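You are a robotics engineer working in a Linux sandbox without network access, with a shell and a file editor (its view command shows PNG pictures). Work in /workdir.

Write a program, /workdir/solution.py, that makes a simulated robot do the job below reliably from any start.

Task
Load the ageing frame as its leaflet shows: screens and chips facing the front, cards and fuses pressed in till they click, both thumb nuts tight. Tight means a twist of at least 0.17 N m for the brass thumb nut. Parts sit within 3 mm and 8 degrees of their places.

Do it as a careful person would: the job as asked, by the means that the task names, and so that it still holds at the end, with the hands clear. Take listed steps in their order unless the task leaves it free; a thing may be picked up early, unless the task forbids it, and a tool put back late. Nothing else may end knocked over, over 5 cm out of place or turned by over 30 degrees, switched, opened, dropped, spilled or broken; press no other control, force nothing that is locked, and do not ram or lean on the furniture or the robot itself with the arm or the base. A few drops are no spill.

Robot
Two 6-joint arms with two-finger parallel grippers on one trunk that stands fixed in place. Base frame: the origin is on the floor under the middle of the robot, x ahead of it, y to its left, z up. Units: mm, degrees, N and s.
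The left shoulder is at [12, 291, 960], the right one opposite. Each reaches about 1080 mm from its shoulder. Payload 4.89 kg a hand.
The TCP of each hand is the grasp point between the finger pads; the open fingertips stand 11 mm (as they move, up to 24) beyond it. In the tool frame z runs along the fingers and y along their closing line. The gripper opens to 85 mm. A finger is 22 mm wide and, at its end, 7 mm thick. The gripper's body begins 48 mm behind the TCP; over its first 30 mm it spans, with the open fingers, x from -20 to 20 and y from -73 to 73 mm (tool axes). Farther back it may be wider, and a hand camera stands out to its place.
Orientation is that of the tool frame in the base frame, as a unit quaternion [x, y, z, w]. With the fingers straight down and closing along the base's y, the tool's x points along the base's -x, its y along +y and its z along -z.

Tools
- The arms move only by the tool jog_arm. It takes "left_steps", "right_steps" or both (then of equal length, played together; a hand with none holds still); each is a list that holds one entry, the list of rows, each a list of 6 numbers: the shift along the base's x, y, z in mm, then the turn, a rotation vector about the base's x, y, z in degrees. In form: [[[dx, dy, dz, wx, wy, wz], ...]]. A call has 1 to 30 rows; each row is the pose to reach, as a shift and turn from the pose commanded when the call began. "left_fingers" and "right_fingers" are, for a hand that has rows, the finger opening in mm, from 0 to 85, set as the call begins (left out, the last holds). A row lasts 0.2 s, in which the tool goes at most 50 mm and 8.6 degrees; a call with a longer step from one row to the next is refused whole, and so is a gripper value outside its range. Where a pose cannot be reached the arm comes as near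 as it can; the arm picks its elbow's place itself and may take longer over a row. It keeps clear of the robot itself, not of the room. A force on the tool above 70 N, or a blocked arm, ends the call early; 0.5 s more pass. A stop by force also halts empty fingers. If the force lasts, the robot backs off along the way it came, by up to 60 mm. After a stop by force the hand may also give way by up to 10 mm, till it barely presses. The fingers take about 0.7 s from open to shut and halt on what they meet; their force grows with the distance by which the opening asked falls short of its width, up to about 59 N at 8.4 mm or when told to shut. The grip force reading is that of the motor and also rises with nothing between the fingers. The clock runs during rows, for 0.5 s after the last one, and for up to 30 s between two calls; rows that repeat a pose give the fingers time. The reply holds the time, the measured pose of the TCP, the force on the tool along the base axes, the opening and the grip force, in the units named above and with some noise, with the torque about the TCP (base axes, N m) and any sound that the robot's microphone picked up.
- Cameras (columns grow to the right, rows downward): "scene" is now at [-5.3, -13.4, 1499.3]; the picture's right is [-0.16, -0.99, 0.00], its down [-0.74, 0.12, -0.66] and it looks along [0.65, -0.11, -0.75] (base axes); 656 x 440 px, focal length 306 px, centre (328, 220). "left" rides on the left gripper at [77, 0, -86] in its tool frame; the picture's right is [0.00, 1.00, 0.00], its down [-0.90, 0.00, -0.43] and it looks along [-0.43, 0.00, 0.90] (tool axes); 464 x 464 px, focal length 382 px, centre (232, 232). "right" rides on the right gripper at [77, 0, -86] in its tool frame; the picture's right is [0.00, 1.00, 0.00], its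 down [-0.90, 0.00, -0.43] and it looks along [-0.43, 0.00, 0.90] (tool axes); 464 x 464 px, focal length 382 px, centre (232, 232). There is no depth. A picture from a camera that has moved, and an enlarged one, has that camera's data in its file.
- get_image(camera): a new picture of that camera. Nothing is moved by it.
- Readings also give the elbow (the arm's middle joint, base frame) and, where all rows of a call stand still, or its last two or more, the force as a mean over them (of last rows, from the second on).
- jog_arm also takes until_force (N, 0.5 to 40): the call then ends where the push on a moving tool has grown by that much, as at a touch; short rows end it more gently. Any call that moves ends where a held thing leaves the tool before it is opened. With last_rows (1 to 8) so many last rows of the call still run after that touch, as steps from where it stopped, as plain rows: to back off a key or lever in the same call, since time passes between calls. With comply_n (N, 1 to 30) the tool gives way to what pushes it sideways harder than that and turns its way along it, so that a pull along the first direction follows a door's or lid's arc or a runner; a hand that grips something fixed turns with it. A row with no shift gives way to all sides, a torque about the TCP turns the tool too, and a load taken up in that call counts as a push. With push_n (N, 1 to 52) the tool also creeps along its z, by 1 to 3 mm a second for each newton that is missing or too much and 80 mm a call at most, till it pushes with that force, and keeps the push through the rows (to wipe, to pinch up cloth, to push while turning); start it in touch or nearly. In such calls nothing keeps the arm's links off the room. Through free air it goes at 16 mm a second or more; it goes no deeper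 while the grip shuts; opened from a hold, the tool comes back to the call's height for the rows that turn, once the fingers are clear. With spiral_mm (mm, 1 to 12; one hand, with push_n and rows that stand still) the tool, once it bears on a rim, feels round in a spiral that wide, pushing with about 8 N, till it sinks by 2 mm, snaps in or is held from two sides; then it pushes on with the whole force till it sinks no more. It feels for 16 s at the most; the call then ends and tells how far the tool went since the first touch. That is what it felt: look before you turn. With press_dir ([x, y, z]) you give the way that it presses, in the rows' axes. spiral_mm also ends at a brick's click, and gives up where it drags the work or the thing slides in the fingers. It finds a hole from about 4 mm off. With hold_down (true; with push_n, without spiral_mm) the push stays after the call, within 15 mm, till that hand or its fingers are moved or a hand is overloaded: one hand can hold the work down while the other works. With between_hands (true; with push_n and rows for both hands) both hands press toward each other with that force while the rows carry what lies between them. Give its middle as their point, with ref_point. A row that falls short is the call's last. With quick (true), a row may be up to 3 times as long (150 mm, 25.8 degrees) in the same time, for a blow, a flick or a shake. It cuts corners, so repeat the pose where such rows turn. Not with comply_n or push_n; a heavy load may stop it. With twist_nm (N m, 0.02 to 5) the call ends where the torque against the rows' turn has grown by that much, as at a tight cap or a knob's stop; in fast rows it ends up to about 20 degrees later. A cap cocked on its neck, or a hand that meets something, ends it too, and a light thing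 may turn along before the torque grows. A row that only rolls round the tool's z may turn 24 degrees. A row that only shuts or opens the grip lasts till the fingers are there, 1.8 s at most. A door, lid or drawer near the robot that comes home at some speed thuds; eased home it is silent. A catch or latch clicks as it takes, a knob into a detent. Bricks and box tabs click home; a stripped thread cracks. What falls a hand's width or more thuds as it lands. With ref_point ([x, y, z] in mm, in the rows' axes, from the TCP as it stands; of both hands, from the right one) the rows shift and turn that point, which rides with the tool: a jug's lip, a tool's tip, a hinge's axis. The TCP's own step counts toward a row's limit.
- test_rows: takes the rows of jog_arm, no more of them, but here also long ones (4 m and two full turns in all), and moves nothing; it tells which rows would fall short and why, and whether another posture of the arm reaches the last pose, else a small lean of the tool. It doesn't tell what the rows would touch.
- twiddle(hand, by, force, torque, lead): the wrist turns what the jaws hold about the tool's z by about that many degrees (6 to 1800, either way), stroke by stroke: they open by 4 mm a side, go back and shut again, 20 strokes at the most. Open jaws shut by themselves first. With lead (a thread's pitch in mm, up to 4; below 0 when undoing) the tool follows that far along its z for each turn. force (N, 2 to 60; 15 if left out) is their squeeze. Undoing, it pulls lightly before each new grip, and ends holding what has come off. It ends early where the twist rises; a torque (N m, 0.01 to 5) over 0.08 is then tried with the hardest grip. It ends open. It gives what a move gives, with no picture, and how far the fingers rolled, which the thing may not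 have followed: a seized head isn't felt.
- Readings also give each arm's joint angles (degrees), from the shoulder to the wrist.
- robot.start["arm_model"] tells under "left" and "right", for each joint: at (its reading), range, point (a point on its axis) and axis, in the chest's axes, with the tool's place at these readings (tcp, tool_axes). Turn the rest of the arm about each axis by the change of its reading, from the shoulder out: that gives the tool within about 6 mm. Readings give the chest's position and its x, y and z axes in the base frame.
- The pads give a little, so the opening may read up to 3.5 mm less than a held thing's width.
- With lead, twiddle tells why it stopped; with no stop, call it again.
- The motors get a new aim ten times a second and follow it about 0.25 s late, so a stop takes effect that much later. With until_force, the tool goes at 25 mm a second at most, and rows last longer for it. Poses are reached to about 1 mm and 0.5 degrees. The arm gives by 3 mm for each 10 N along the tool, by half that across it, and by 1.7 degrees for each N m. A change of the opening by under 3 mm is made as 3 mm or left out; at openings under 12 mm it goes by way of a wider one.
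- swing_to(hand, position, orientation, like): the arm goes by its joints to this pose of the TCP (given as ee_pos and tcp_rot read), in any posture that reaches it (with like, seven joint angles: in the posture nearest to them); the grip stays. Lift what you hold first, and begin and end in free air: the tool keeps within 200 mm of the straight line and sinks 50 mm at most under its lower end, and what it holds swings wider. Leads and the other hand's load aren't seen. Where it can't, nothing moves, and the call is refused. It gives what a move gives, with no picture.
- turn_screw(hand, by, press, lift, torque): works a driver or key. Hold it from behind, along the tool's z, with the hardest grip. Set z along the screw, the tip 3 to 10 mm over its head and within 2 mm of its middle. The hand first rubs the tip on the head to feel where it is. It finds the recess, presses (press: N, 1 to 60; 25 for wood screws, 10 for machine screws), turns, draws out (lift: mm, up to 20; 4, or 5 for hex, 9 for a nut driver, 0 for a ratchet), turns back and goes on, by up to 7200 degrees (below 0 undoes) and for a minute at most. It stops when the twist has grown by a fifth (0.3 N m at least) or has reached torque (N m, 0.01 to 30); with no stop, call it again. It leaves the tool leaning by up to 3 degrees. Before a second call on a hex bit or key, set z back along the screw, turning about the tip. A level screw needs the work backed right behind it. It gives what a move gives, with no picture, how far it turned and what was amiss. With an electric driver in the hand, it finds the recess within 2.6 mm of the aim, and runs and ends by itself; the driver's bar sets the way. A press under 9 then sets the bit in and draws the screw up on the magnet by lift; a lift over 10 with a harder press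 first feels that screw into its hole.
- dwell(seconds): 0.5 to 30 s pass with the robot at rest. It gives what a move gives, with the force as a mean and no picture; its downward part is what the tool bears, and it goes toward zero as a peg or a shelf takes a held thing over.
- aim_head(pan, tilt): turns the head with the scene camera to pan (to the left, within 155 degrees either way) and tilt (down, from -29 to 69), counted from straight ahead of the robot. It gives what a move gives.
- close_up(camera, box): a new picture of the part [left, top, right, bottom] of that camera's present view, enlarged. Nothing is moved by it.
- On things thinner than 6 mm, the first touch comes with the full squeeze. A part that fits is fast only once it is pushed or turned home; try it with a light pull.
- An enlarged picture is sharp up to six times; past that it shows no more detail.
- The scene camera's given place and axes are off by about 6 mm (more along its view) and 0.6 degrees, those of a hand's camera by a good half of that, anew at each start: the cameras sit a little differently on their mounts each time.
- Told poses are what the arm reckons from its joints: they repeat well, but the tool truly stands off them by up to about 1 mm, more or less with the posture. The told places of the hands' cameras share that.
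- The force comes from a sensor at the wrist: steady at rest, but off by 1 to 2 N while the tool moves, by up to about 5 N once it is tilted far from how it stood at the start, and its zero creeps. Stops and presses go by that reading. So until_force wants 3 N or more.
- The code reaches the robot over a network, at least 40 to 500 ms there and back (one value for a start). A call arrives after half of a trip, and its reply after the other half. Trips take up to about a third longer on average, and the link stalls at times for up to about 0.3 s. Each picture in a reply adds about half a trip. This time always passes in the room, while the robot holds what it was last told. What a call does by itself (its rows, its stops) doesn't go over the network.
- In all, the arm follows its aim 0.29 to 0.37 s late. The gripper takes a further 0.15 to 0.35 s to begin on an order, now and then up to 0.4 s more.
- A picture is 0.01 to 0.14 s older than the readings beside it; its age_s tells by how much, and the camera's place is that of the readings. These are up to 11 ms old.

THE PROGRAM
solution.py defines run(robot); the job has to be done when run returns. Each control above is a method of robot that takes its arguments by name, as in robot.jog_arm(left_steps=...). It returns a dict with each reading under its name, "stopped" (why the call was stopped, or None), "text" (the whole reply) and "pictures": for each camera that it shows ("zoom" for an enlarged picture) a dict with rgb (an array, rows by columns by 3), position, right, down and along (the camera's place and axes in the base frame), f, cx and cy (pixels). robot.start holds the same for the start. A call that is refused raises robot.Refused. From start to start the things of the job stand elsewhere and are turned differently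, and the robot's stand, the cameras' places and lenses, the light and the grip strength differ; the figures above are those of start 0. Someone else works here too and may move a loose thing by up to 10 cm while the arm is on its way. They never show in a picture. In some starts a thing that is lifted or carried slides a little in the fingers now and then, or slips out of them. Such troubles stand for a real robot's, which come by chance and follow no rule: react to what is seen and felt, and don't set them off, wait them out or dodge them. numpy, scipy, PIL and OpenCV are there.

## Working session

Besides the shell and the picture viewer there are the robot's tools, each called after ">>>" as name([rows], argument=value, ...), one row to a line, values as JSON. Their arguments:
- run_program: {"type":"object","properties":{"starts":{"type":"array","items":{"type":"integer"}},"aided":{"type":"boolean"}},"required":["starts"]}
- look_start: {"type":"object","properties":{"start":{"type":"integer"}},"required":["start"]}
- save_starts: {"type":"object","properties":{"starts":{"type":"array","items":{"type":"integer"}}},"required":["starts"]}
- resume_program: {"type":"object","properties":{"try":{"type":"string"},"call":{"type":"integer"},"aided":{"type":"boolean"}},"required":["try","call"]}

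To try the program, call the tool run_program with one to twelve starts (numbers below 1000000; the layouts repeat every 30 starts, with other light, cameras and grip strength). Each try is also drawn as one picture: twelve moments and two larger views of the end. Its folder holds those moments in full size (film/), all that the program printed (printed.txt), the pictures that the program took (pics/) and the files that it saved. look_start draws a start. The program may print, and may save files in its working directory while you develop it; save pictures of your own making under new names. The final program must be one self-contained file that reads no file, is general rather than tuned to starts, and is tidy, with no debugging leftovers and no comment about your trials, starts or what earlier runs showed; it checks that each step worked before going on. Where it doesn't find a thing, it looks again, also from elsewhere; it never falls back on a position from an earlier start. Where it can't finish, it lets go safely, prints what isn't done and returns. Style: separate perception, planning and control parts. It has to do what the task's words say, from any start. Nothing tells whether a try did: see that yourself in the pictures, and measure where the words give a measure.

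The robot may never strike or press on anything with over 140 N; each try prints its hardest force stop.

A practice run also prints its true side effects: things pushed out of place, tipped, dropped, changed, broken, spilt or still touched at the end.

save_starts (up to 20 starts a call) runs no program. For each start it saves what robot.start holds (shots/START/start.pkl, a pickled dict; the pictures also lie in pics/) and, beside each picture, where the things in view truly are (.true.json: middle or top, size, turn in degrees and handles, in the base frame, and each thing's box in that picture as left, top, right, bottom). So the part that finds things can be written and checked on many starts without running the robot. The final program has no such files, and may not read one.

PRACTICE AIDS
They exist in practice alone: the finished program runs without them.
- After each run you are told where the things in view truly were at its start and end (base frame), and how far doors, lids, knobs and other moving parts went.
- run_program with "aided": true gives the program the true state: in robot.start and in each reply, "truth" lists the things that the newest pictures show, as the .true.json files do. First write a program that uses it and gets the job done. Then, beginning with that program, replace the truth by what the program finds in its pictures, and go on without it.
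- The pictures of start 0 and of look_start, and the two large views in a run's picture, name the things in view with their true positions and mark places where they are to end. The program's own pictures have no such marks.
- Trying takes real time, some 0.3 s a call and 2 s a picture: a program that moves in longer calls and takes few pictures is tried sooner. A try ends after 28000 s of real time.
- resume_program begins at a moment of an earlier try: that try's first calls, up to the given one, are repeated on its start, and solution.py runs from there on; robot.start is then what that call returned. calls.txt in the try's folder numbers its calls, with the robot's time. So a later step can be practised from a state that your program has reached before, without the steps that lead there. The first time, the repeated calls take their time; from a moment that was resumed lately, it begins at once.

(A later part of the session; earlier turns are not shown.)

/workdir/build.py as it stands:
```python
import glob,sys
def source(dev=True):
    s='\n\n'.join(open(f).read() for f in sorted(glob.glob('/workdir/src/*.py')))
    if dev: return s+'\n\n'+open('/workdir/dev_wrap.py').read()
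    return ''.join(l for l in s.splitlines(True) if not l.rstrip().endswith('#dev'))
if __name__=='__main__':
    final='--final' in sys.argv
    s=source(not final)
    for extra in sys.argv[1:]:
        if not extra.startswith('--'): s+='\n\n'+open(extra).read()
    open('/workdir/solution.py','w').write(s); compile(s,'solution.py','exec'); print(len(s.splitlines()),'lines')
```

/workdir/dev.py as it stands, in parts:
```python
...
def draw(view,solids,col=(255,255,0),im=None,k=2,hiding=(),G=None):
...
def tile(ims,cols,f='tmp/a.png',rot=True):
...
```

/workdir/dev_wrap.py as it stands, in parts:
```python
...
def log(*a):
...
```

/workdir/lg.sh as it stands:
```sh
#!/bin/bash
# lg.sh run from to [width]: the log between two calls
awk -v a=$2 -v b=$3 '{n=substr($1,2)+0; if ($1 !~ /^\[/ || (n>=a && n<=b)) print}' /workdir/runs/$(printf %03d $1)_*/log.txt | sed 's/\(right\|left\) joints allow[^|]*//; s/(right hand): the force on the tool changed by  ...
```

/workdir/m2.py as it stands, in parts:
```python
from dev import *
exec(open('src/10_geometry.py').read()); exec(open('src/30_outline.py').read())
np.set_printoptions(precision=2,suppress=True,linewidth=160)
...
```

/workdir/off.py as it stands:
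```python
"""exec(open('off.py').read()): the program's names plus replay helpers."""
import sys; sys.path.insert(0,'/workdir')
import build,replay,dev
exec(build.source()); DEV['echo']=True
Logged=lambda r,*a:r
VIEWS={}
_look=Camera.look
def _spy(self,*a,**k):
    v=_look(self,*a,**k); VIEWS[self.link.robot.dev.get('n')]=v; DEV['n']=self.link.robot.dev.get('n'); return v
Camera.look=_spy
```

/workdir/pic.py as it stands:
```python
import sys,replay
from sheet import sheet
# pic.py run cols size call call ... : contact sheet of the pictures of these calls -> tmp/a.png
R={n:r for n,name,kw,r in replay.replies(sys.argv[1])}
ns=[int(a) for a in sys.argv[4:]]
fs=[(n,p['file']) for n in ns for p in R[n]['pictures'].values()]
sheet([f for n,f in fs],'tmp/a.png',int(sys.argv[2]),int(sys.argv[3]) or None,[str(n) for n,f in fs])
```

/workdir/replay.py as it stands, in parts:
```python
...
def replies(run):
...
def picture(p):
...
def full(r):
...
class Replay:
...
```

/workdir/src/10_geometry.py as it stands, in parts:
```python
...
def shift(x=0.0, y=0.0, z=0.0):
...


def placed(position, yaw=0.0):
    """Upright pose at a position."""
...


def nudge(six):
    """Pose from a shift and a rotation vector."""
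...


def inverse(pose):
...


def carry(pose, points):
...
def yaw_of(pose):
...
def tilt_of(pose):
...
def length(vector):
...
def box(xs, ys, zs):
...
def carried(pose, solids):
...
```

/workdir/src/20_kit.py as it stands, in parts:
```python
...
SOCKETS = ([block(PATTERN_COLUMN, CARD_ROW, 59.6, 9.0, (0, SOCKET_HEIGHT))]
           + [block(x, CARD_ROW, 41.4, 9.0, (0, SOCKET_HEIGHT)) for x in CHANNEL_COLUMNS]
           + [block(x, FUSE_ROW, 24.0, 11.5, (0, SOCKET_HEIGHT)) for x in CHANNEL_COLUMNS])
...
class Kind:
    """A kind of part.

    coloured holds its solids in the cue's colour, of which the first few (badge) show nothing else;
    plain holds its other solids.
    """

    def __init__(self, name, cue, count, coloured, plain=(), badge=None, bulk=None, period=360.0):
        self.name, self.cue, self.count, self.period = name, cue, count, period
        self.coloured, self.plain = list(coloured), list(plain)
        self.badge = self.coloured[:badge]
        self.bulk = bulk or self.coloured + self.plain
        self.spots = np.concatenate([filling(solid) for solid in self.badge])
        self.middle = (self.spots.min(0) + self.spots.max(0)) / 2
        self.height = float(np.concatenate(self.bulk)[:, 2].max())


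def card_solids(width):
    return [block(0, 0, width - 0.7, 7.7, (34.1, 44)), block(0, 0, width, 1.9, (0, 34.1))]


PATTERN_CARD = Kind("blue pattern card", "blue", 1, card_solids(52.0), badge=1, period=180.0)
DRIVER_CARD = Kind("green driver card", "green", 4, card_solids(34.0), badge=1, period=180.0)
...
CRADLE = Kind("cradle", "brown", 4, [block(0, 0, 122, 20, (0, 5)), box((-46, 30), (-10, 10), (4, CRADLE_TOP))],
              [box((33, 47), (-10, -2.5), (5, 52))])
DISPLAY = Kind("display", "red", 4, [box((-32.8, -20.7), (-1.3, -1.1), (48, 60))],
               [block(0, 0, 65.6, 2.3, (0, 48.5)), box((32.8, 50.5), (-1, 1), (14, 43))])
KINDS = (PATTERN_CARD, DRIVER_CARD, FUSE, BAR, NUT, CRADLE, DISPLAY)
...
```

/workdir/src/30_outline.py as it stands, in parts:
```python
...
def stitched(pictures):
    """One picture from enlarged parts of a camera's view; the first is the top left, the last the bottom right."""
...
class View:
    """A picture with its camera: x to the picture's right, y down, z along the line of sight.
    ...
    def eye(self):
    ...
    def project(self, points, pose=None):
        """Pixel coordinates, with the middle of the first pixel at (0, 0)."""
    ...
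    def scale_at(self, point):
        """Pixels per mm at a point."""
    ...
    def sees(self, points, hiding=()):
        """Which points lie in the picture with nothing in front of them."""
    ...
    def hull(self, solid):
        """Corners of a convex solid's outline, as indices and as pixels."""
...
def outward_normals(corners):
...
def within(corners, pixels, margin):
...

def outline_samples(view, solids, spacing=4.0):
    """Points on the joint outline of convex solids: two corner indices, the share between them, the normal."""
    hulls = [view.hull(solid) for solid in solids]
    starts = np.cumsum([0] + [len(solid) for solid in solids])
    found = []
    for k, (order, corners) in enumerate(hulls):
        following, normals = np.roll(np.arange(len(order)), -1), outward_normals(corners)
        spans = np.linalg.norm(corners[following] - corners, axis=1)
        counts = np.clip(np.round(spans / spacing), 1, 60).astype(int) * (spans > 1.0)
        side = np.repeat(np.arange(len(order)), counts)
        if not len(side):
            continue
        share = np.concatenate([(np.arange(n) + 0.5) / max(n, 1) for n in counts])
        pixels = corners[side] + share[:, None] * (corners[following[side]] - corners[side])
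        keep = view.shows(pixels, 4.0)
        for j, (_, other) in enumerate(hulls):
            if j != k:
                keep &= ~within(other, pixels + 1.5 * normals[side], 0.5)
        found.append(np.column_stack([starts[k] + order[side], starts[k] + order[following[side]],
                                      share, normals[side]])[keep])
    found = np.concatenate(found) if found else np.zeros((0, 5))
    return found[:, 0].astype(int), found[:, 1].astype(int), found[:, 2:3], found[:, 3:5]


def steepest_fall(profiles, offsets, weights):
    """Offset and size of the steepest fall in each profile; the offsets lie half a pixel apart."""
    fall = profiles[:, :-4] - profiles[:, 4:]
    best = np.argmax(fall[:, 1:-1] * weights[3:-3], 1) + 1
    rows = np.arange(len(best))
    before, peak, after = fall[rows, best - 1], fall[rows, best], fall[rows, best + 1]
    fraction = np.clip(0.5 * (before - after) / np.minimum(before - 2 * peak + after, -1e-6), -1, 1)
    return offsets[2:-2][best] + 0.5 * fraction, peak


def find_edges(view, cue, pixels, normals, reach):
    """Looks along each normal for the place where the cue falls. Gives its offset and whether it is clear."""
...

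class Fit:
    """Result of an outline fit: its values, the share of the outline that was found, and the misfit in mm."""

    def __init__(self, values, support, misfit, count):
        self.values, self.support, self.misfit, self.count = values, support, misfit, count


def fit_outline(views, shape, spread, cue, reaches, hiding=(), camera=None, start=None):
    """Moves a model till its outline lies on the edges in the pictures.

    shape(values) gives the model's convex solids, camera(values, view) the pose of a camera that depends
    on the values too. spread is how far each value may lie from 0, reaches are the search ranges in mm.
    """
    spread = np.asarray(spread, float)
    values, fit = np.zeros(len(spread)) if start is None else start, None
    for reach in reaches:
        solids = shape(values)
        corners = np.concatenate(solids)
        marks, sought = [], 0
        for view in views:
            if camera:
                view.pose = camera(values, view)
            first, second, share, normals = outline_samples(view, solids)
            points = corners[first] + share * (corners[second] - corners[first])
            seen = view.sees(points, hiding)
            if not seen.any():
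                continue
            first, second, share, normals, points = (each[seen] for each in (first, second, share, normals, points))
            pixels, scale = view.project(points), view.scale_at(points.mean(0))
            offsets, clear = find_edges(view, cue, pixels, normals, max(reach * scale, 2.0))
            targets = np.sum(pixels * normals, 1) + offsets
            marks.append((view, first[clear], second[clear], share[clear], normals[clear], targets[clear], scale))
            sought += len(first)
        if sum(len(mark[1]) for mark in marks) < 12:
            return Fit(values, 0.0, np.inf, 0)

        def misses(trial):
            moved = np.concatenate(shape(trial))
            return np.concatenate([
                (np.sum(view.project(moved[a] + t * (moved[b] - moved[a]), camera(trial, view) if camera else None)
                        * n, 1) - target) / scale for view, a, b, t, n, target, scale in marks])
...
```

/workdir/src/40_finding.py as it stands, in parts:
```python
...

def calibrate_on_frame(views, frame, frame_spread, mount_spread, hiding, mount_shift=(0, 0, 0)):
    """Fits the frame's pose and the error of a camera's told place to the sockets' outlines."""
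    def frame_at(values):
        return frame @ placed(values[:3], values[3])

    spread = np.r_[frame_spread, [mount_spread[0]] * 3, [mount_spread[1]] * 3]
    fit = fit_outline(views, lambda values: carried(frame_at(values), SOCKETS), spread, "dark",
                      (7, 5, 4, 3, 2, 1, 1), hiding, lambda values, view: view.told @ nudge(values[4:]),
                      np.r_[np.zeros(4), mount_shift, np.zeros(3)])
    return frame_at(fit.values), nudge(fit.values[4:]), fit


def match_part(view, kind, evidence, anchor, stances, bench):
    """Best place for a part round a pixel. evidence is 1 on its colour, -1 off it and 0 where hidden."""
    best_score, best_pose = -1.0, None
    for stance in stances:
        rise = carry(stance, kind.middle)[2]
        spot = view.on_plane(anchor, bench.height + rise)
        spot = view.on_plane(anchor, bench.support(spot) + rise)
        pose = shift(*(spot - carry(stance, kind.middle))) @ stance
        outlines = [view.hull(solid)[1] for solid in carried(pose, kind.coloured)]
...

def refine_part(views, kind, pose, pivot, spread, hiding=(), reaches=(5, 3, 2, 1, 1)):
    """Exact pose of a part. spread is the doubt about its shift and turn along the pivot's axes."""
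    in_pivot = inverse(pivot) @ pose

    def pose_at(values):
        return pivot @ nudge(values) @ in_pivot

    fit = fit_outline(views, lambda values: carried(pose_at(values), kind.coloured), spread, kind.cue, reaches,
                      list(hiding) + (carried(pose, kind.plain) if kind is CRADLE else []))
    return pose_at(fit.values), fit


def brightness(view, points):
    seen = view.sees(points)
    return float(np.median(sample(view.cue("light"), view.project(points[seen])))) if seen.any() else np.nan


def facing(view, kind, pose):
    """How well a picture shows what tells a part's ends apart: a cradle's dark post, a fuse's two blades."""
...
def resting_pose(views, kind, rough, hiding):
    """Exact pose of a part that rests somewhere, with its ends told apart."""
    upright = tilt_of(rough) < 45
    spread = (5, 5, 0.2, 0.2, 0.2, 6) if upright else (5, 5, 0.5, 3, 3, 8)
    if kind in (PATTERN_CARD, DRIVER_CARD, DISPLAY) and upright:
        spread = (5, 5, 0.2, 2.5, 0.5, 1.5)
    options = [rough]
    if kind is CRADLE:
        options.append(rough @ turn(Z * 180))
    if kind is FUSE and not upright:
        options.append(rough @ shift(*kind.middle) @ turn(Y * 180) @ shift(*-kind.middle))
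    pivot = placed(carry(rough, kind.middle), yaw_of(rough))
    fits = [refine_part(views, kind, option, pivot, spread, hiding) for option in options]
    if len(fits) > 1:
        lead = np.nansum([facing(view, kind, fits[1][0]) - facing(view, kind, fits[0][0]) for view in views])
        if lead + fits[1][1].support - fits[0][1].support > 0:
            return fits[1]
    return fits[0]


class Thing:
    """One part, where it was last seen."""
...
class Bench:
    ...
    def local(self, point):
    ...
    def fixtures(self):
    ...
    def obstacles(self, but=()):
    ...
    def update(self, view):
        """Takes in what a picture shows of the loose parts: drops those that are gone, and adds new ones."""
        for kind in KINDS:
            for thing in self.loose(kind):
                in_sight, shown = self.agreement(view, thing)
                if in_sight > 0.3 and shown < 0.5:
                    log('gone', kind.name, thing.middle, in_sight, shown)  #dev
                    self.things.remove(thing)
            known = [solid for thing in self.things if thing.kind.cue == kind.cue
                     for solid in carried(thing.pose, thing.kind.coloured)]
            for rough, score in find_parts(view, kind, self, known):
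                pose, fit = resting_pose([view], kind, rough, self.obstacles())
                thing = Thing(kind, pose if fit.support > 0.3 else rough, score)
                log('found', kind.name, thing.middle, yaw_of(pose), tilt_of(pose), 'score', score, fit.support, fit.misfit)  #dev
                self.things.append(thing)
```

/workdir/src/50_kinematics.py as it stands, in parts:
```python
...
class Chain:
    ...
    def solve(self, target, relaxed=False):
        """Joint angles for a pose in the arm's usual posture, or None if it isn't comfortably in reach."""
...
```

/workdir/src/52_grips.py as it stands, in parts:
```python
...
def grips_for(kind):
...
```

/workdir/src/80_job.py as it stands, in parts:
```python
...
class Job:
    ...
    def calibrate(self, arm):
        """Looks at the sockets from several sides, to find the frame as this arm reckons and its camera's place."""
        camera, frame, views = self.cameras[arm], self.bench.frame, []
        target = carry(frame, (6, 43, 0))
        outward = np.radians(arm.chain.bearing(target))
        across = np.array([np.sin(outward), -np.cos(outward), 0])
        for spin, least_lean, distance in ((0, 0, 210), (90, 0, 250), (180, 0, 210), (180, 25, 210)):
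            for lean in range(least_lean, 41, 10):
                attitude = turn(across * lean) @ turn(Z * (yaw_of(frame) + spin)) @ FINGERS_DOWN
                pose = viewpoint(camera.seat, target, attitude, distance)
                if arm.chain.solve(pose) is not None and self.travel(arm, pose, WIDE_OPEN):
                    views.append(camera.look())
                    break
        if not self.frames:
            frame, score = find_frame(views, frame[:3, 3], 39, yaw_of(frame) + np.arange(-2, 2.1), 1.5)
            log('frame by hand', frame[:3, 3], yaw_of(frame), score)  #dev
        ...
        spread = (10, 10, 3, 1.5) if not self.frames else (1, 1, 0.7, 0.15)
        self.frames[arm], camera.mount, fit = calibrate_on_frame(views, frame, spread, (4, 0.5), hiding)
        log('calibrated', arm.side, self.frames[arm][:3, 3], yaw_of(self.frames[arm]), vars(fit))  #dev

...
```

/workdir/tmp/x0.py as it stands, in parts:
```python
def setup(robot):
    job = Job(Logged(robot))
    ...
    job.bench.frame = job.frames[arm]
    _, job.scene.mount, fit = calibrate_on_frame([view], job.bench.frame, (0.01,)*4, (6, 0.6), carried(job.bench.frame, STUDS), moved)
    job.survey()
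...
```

View /workdir/tmp/a.png

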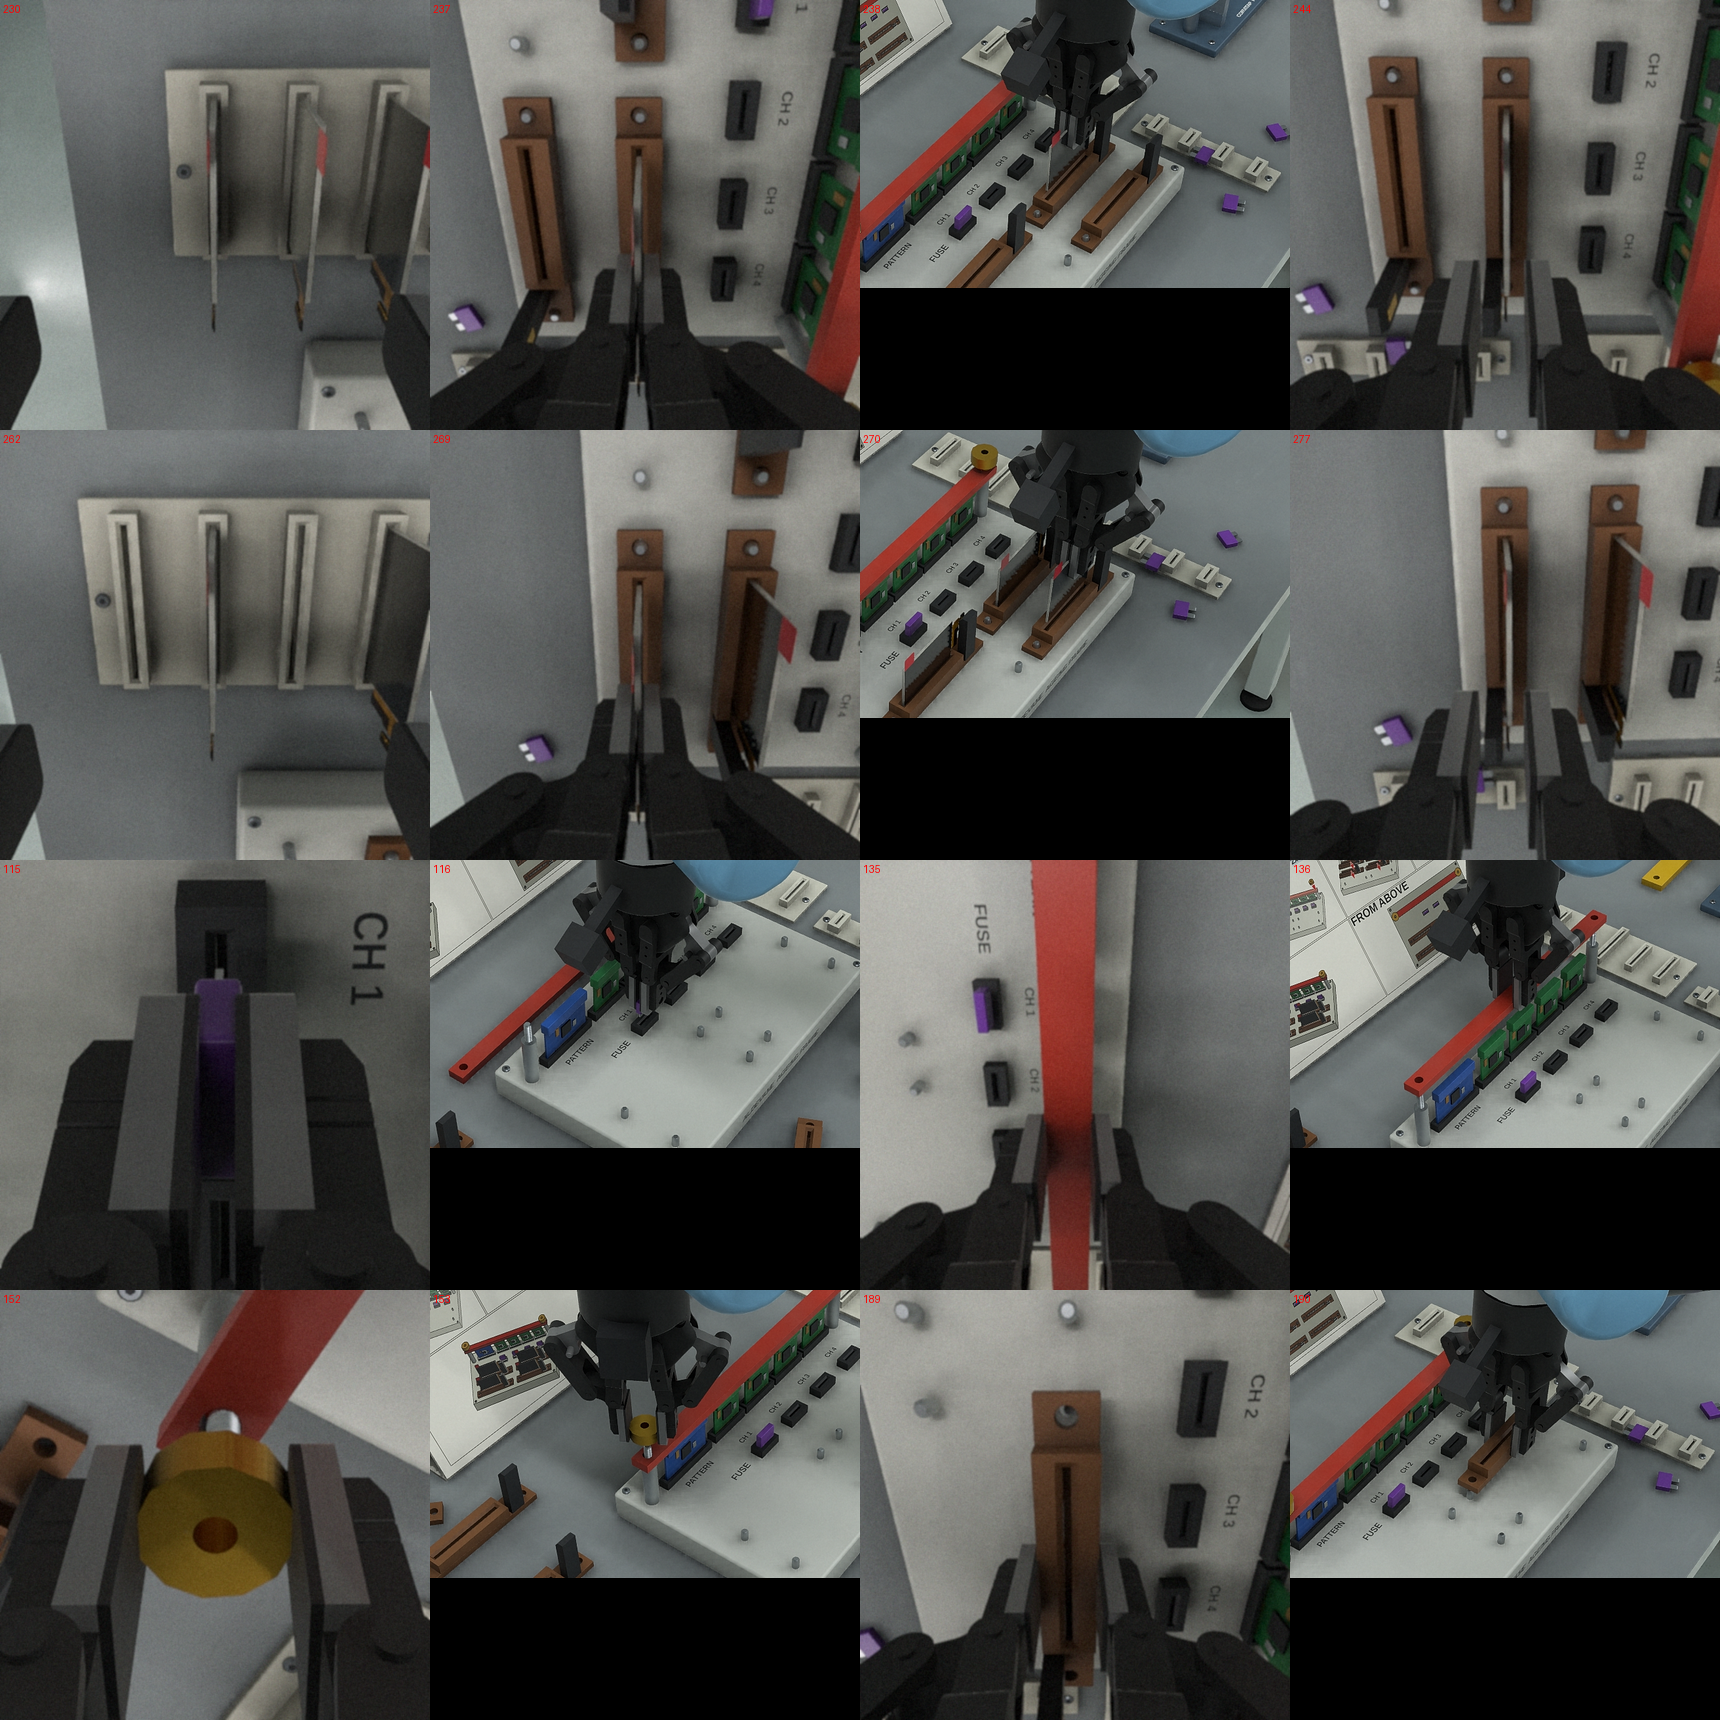

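```bash
cd /workdir
python3 - <<'E'
s=open('src/30_outline.py').read()
a=s.index('def outline_samples'); b=s.index('def steepest_fall')
s=s[:a]+'''def outline_samples(view, solids, spacing=4.0):
    """Points on the joint outline of convex solids, and the outline's normal at each in the picture."""
    hulls = [view.hull(solid) for solid in solids]
    points, directions = [np.zeros((0, 3))], [np.zeros((0, 2))]
    for k, (order, corners) in enumerate(hulls):
        following, normals = np.roll(np.arange(len(order)), -1), outward_normals(corners)
        spans = np.linalg.norm(corners[following] - corners, axis=1)
        if cv2.contourArea(corners.astype(np.float32)) < spans.sum():
            continue
        counts = np.clip(np.round(spans / spacing), 1, 60).astype(int) * (spans > 1.0)
        side = np.repeat(np.arange(len(order)), counts)
        share = np.concatenate([(np.arange(n) + 0.5) / max(n, 1) for n in counts])[:, None]
        along = (1 - share) * solids[k][order[side]] + share * solids[k][order[following[side]]]
        outside = view.project(along) + 1.5 * normals[side]
        keep = np.ones(len(side), bool)
        for j, (_, other) in enumerate(hulls):
            if j != k:
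                keep &= ~within(other, outside, 0.5)
        points.append(along[keep])
        directions.append(normals[side][keep])
    return np.concatenate(points), np.concatenate(directions)


'''+s[b:]
a=s.index('class Fit:')
s=s[:a]+'''class Fit:
    """Result of an outline fit: its values and pose, the share of the outline that was found, and how much was."""

    def __init__(self, values, pose, support=0.0, count=0):
        self.values, self.pose, self.support, self.count = values, pose, support, count


def fit_outline(views, model, pose_at, spread, reaches, hiding=(), camera=None, start=None):
    """Moves a model till its outline lies on the edges in the pictures.

    model(eye) gives the convex solids to look for, by cue, from an eye in the model's own frame.
    pose_at(values) gives its pose, and camera(values, view) that of a camera which depends on the values too.
    spread is how far each value may lie from 0; reaches are the search ranges in mm, one for each round.
    """
    spread = np.asarray(spread, float)
    values, fit = np.zeros(len(spread)) if start is None else start, None
    for reach in reaches:
        pose, marks, sought = pose_at(values), [], 0
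        for view in views:
            if camera:
                view.pose = camera(values, view)
            for cue, solids in model(carry(inverse(pose), view.eye)).items():
                points, normals = outline_samples(view, carried(pose, solids))
                seen = view.sees(points, hiding)
                if not seen.any():
                    continue
                points, normals = points[seen], normals[seen]
                pixels, scale = view.project(points), view.scale_at(points.mean(0))
                offsets, clear = find_edges(view, cue, pixels, normals, max(reach * scale, 2.0))
                targets = np.sum(pixels * normals, 1) + offsets
                marks.append((view, carry(inverse(pose), points[clear]), normals[clear], targets[clear], scale))
                sought += len(points)
        if sum(len(mark[1]) for mark in marks) < 10:
            return Fit(values, pose, 0.0, sought)

        def misses(trial):
            moved = pose_at(trial)
            return np.concatenate([
                (np.sum(view.project(carry(moved, own), camera(trial, view) if camera else None) * normals, 1)
                 - targets) / scale for view, own, normals, targets, scale in marks])

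        tolerance = max(0.25 * reach, 0.2)
        miss = misses(values)
        slopes = np.column_stack([(misses(values + 0.01 * unit) - miss) / 0.01 for unit in np.eye(len(values))])
        for _ in range(4):
            weights = 1 / (1 + (miss / tolerance) ** 2) / (4 * tolerance) ** 2
            values = values - np.linalg.solve(slopes.T @ (slopes * weights[:, None]) + np.diag(spread ** -2.0),
                                              slopes.T @ (weights * miss) + values / spread ** 2)
            miss = misses(values)
        fit = Fit(values, pose_at(values), float(np.sum(np.abs(miss) < 0.7)) / sought, sought)
    if camera:
        for view in views:
            view.pose = camera(values, view)
    return fit
'''
open('src/30_outline.py','w').write(s)

s=open('src/40_finding.py').read()
a=s.index('def calibrate_on_frame'); b=s.index('def match_part')
s=s[:a]+'''def calibrate_on_frame(views, frame, frame_spread, mount_spread, hiding, mount_shift=(0, 0, 0)):
    """Fits the frame's pose, and the error of a camera's told place, to the sockets' outlines."""
    fit = fit_outline(views, lambda eye: {"dark": SOCKETS}, lambda values: frame @ placed(values[:3], values[3]),
                      np.r_[frame_spread, np.repeat(mount_spread, 3)], (7, 5, 4, 3, 2, 1, 1), hiding,
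                      lambda values, view: view.told @ nudge(values[4:]), np.r_[np.zeros(4), mount_shift, np.zeros(3)])
    return fit, nudge(fit.values[4:])


'''+s[b:]
a=s.index('def refine_part'); b=s.index('def brightness')
s=s[:a]+'''def refine_part(views, kind, pose, pivot, spread, hiding=(), reaches=(5, 3, 2, 1, 1), start=None):
    """Fits a part's exact pose. spread is the doubt about its shift and turn along the pivot's axes."""
    in_pivot = inverse(pivot) @ pose
    return fit_outline(views, kind.model, lambda values: pivot @ nudge(values) @ in_pivot, spread, reaches,
                       list(hiding) + (carried(pose, kind.plain) if kind is CRADLE else []), start=start)


'''+s[b:]
s=s.replace('''        lead = np.nansum([facing(view, kind, fits[1][0]) - facing(view, kind, fits[0][0]) for view in views])
        if lead + fits[1][1].support - fits[0][1].support > 0:''','''        lead = np.nansum([facing(view, kind, fits[1].pose) - facing(view, kind, fits[0].pose) for view in views])
        if lead + fits[1].support - fits[0].support > 0:''')
s=s.replace('''                pose, fit = resting_pose([view], kind, rough, self.obstacles())
                thing = Thing(kind, pose if fit.support > 0.3 else rough, score)
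                log('found', kind.name, thing.middle, yaw_of(pose), tilt_of(pose), 'score', score, fit.support, fit.misfit)  #dev''','''                fit = resting_pose([view], kind, rough, self.obstacles())
                thing = Thing(kind, fit.pose if fit.support > 0.3 else rough, score)
                log('found', kind.name, self.local(thing.middle), yaw_of(fit.pose), tilt_of(fit.pose), 'score', score, fit.support)  #dev''')
open('src/40_finding.py','w').write(s)

s=open('src/20_kit.py').read()
s=s.replace('''    plain holds its other solids.
''','''    plain holds its other solids, and front is a dark patch on its front face.
''').replace("badge=None, bulk=None, period=360.0):","badge=None, front=None, bulk=None, period=360.0):").replace('''        self.coloured, self.plain = list(coloured), list(plain)
''','''        self.coloured, self.plain, self.front = list(coloured), list(plain), front
''').replace('''        self.height = float(np.concatenate(self.bulk)[:, 2].max())
''','''        self.height = float(np.concatenate(self.bulk)[:, 2].max())

    def model(self, eye):
        """What an eye at this point of the part's frame can make out, by cue."""
        if self.front is not None and eye[1] < -0.2 * length(eye):
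            return {self.cue: self.coloured, "dark": [self.front]}
        return {self.cue: self.coloured}
''')
s=s.replace('''box((32.8, 50.5), (-1, 1), (14, 43))])''','''box((32.8, 50.5), (-1, 1), (14, 43))],
               front=box((-32.3, 32.3), (-1.2, -1.1), (1, 48)))''')
open('src/20_kit.py','w').write(s)

s=open('src/80_job.py').read()
s=s.replace('''        self.frames[arm], camera.mount, fit = calibrate_on_frame(views, frame, spread, (4, 0.5), hiding)
        log('calibrated', arm.side, self.frames[arm][:3, 3], yaw_of(self.frames[arm]), vars(fit))  #dev''','''        fit, camera.mount = calibrate_on_frame(views, frame, spread, (4, 0.5), hiding)
        self.frames[arm] = fit.pose
        log('calibrated', arm.side, fit.pose[:3, 3], yaw_of(fit.pose), fit.values, fit.support)  #dev''')
open('src/80_job.py','w').write(s)
s=open('tmp/x0.py').read()
s=s.replace("_, job.scene.mount, fit = calibrate_on_frame","fit, job.scene.mount = calibrate_on_frame")
open('tmp/x0.py','w').write(s)
E
cat >> off.py <<'E'
class Still:
    """A robot that stands at one call of a logged try."""
    def __init__(s,run): s.R=replay.replies(run); s.by={n:(name,kw,r) for n,name,kw,r in s.R}; s.start=replay.full(s.R[0][3]); s.dev={}
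def view_at(still,job,n,cam,parts=1):
    job.link.readings.update(still.by[n][2])
    ps=[replay.picture(list(still.by[k][2]['pictures'].values())[0]) for k in range(n-parts+1,n+1)]
    return View(stitched(ps) if parts>1 else ps[0],cam.mount,[s for a in job.arms for s in a.solids()])
E
cat > tmp/t.py <<'E'
exec(open('off.py').read())
exec(open('tmp/x0.py').read())
t=time.time(); job,arm=setup(replay.Replay(13)); print(time.time()-t)
S=Still(13); F=job.bench.frame
ims=[]
for n,x in ((238,60),(270,60),(254,-76)):
    v=view_at(S,job,n,job.scene)
    g=[g for g in grips_for(DISPLAY) if g.label[1]==(0 if n!=254 else 180)][0]
    P=arm.pose@inverse(g.pose)
    for name,m in (('tab',lambda e:{'red':DISPLAY.coloured}),('scr',lambda e:{'dark':[DISPLAY.front]}),('both',DISPLAY.model)):
        f=fit_outline([v],m,lambda a:P@shift(z=32)@nudge(a)@shift(z=-32),(2,.01,2,.01,3,.01),(3,2,1,1),job.bench.fixtures())
        print(n,name,f.values,f.support,f.count)
    im=dev.draw(v,carried(f.pose,[DISPLAY.front]+DISPLAY.coloured),k=4); c=(v.project(carry(P,(0,0,30)))*4).astype(int)
    ims.append(im[c[1]-280:c[1]+280,c[0]-250:c[0]+250])
dev.tile(ims,3,rot=False)
E
python3 tmp/t.py | grep -v 'travel\|found'
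```

```text
[3 0s] frame [ 675.97 -168.32  768.  ] -45.00 0.88
[4 0s] frame [ 677.03 -169.38  768.  ] -45.00 0.83
[12 0s] frame by hand [ 684.45 -185.29  768.  ] -45.00 0.73
[12 0s] calibrated right [ 683.55 -185.13  768.21] -45.09 [-0.76 -0.53  0.21 -0.09  2.55  0.27  3.02  0.21 -0.04  0.12] 0.96
5.557646989822388
238 tab [0. 0. 0. 0. 0. 0.] 0.0 0
238 scr [0. 0. 0. 0. 0. 0.] 0.0 0
238 both [0. 0. 0. 0. 0. 0.] 0.0 0
270 tab [0. 0. 0. 0. 0. 0.] 0.0 0
270 scr [0. 0. 0. 0. 0. 0.] 0.0 0
270 both [0. 0. 0. 0. 0. 0.] 0.0 0
254 tab [0. 0. 0. 0. 0. 0.] 0.0 0
254 scr [0. 0. 0. 0. 0. 0.] 0.0 0
254 both [0. 0. 0. 0. 0. 0.] 0.0 0Traceback (most recent call last):
    fh = fp.fileno()
         ^^^^^^^^^
AttributeError: '_idat' object has no attribute 'fileno'

During handling of the above exception, another exception occurred:

Traceback (most recent call last):
  File "/workdir/tmp/t.py", line 15, in <module>
    dev.tile(ims,3,rot=False)
    ~~~~~~~~^^^^^^^^^^^^^^^^^
  File "/workdir/dev.py", line 40, in tile
    save(S,f)
    ~~~~^^^^^
  File "/workdir/dev.py", line 28, in save
    def save(im,f='tmp/a.png'): Image.fromarray(im).save(f)
                                ~~~~~~~~~~~~~~~~~~~~~~~~^^^
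ValueError: cannot write empty image
```

View /workdir/tmp/a.png

```bash
cd /workdir; python3 - <<'E'
import replay
R=replay.replies(13)
print([k for k in R[238][3]], R[238][3]['text']); print([k for k in R[6][3]], R[6][3]['text'][:300])
s=open('off.py').read()
s=s.replace("    job.link.readings.update(still.by[n][2])\n","    for k in sorted(still.by):\n        if k<=n: job.link.readings.update(still.by[k][2])\n")
open('off.py','w').write(s)
E
python3 tmp/t.py 2>&1| grep -v 'travel\|found' | tail -12
```

```text
['stopped', 'text', '5.99 times; it has an f, cx and cy of its own', 'truth', 'pictures'] 5.99 times; it has an f, cx and cy of its own
['stopped', 'text', 'taken', 'truth', 'pictures'] taken
[12 0s] frame by hand [ 684.45 -185.29  768.  ] -45.00 0.73
[12 0s] calibrated right [ 683.55 -185.13  768.21] -45.09 [-0.76 -0.53  0.21 -0.09  2.55  0.27  3.02  0.21 -0.04  0.12] 0.96
4.410117149353027
238 tab [-0.86  0.    0.61 -0.   -0.19 -0.  ] 0.8125 16
238 scr [-1.51  0.    0.06 -0.    0.03 -0.  ] 0.8541666666666666 48
238 both [-1.39  0.    0.18 -0.    0.45 -0.  ] 0.875 64
270 tab [-0.62  0.    0.34 -0.   -0.2  -0.  ] 0.875 16
270 scr [-1.35  0.   -0.2  -0.   -0.03 -0.  ] 0.9782608695652174 46
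270 both [-1.29  0.   -0.13 -0.    0.28 -0.  ] 0.9672131147540983 61
254 tab [-1.2   0.    1.29 -0.    0.29 -0.  ] 1.0 18
254 scr [-1.98  0.    0.77 -0.    0.51 -0.  ] 0.9811320754716981 53
254 both [-2.01  0.    0.89 -0.    0.72 -0.  ] 0.9859154929577465 71
```

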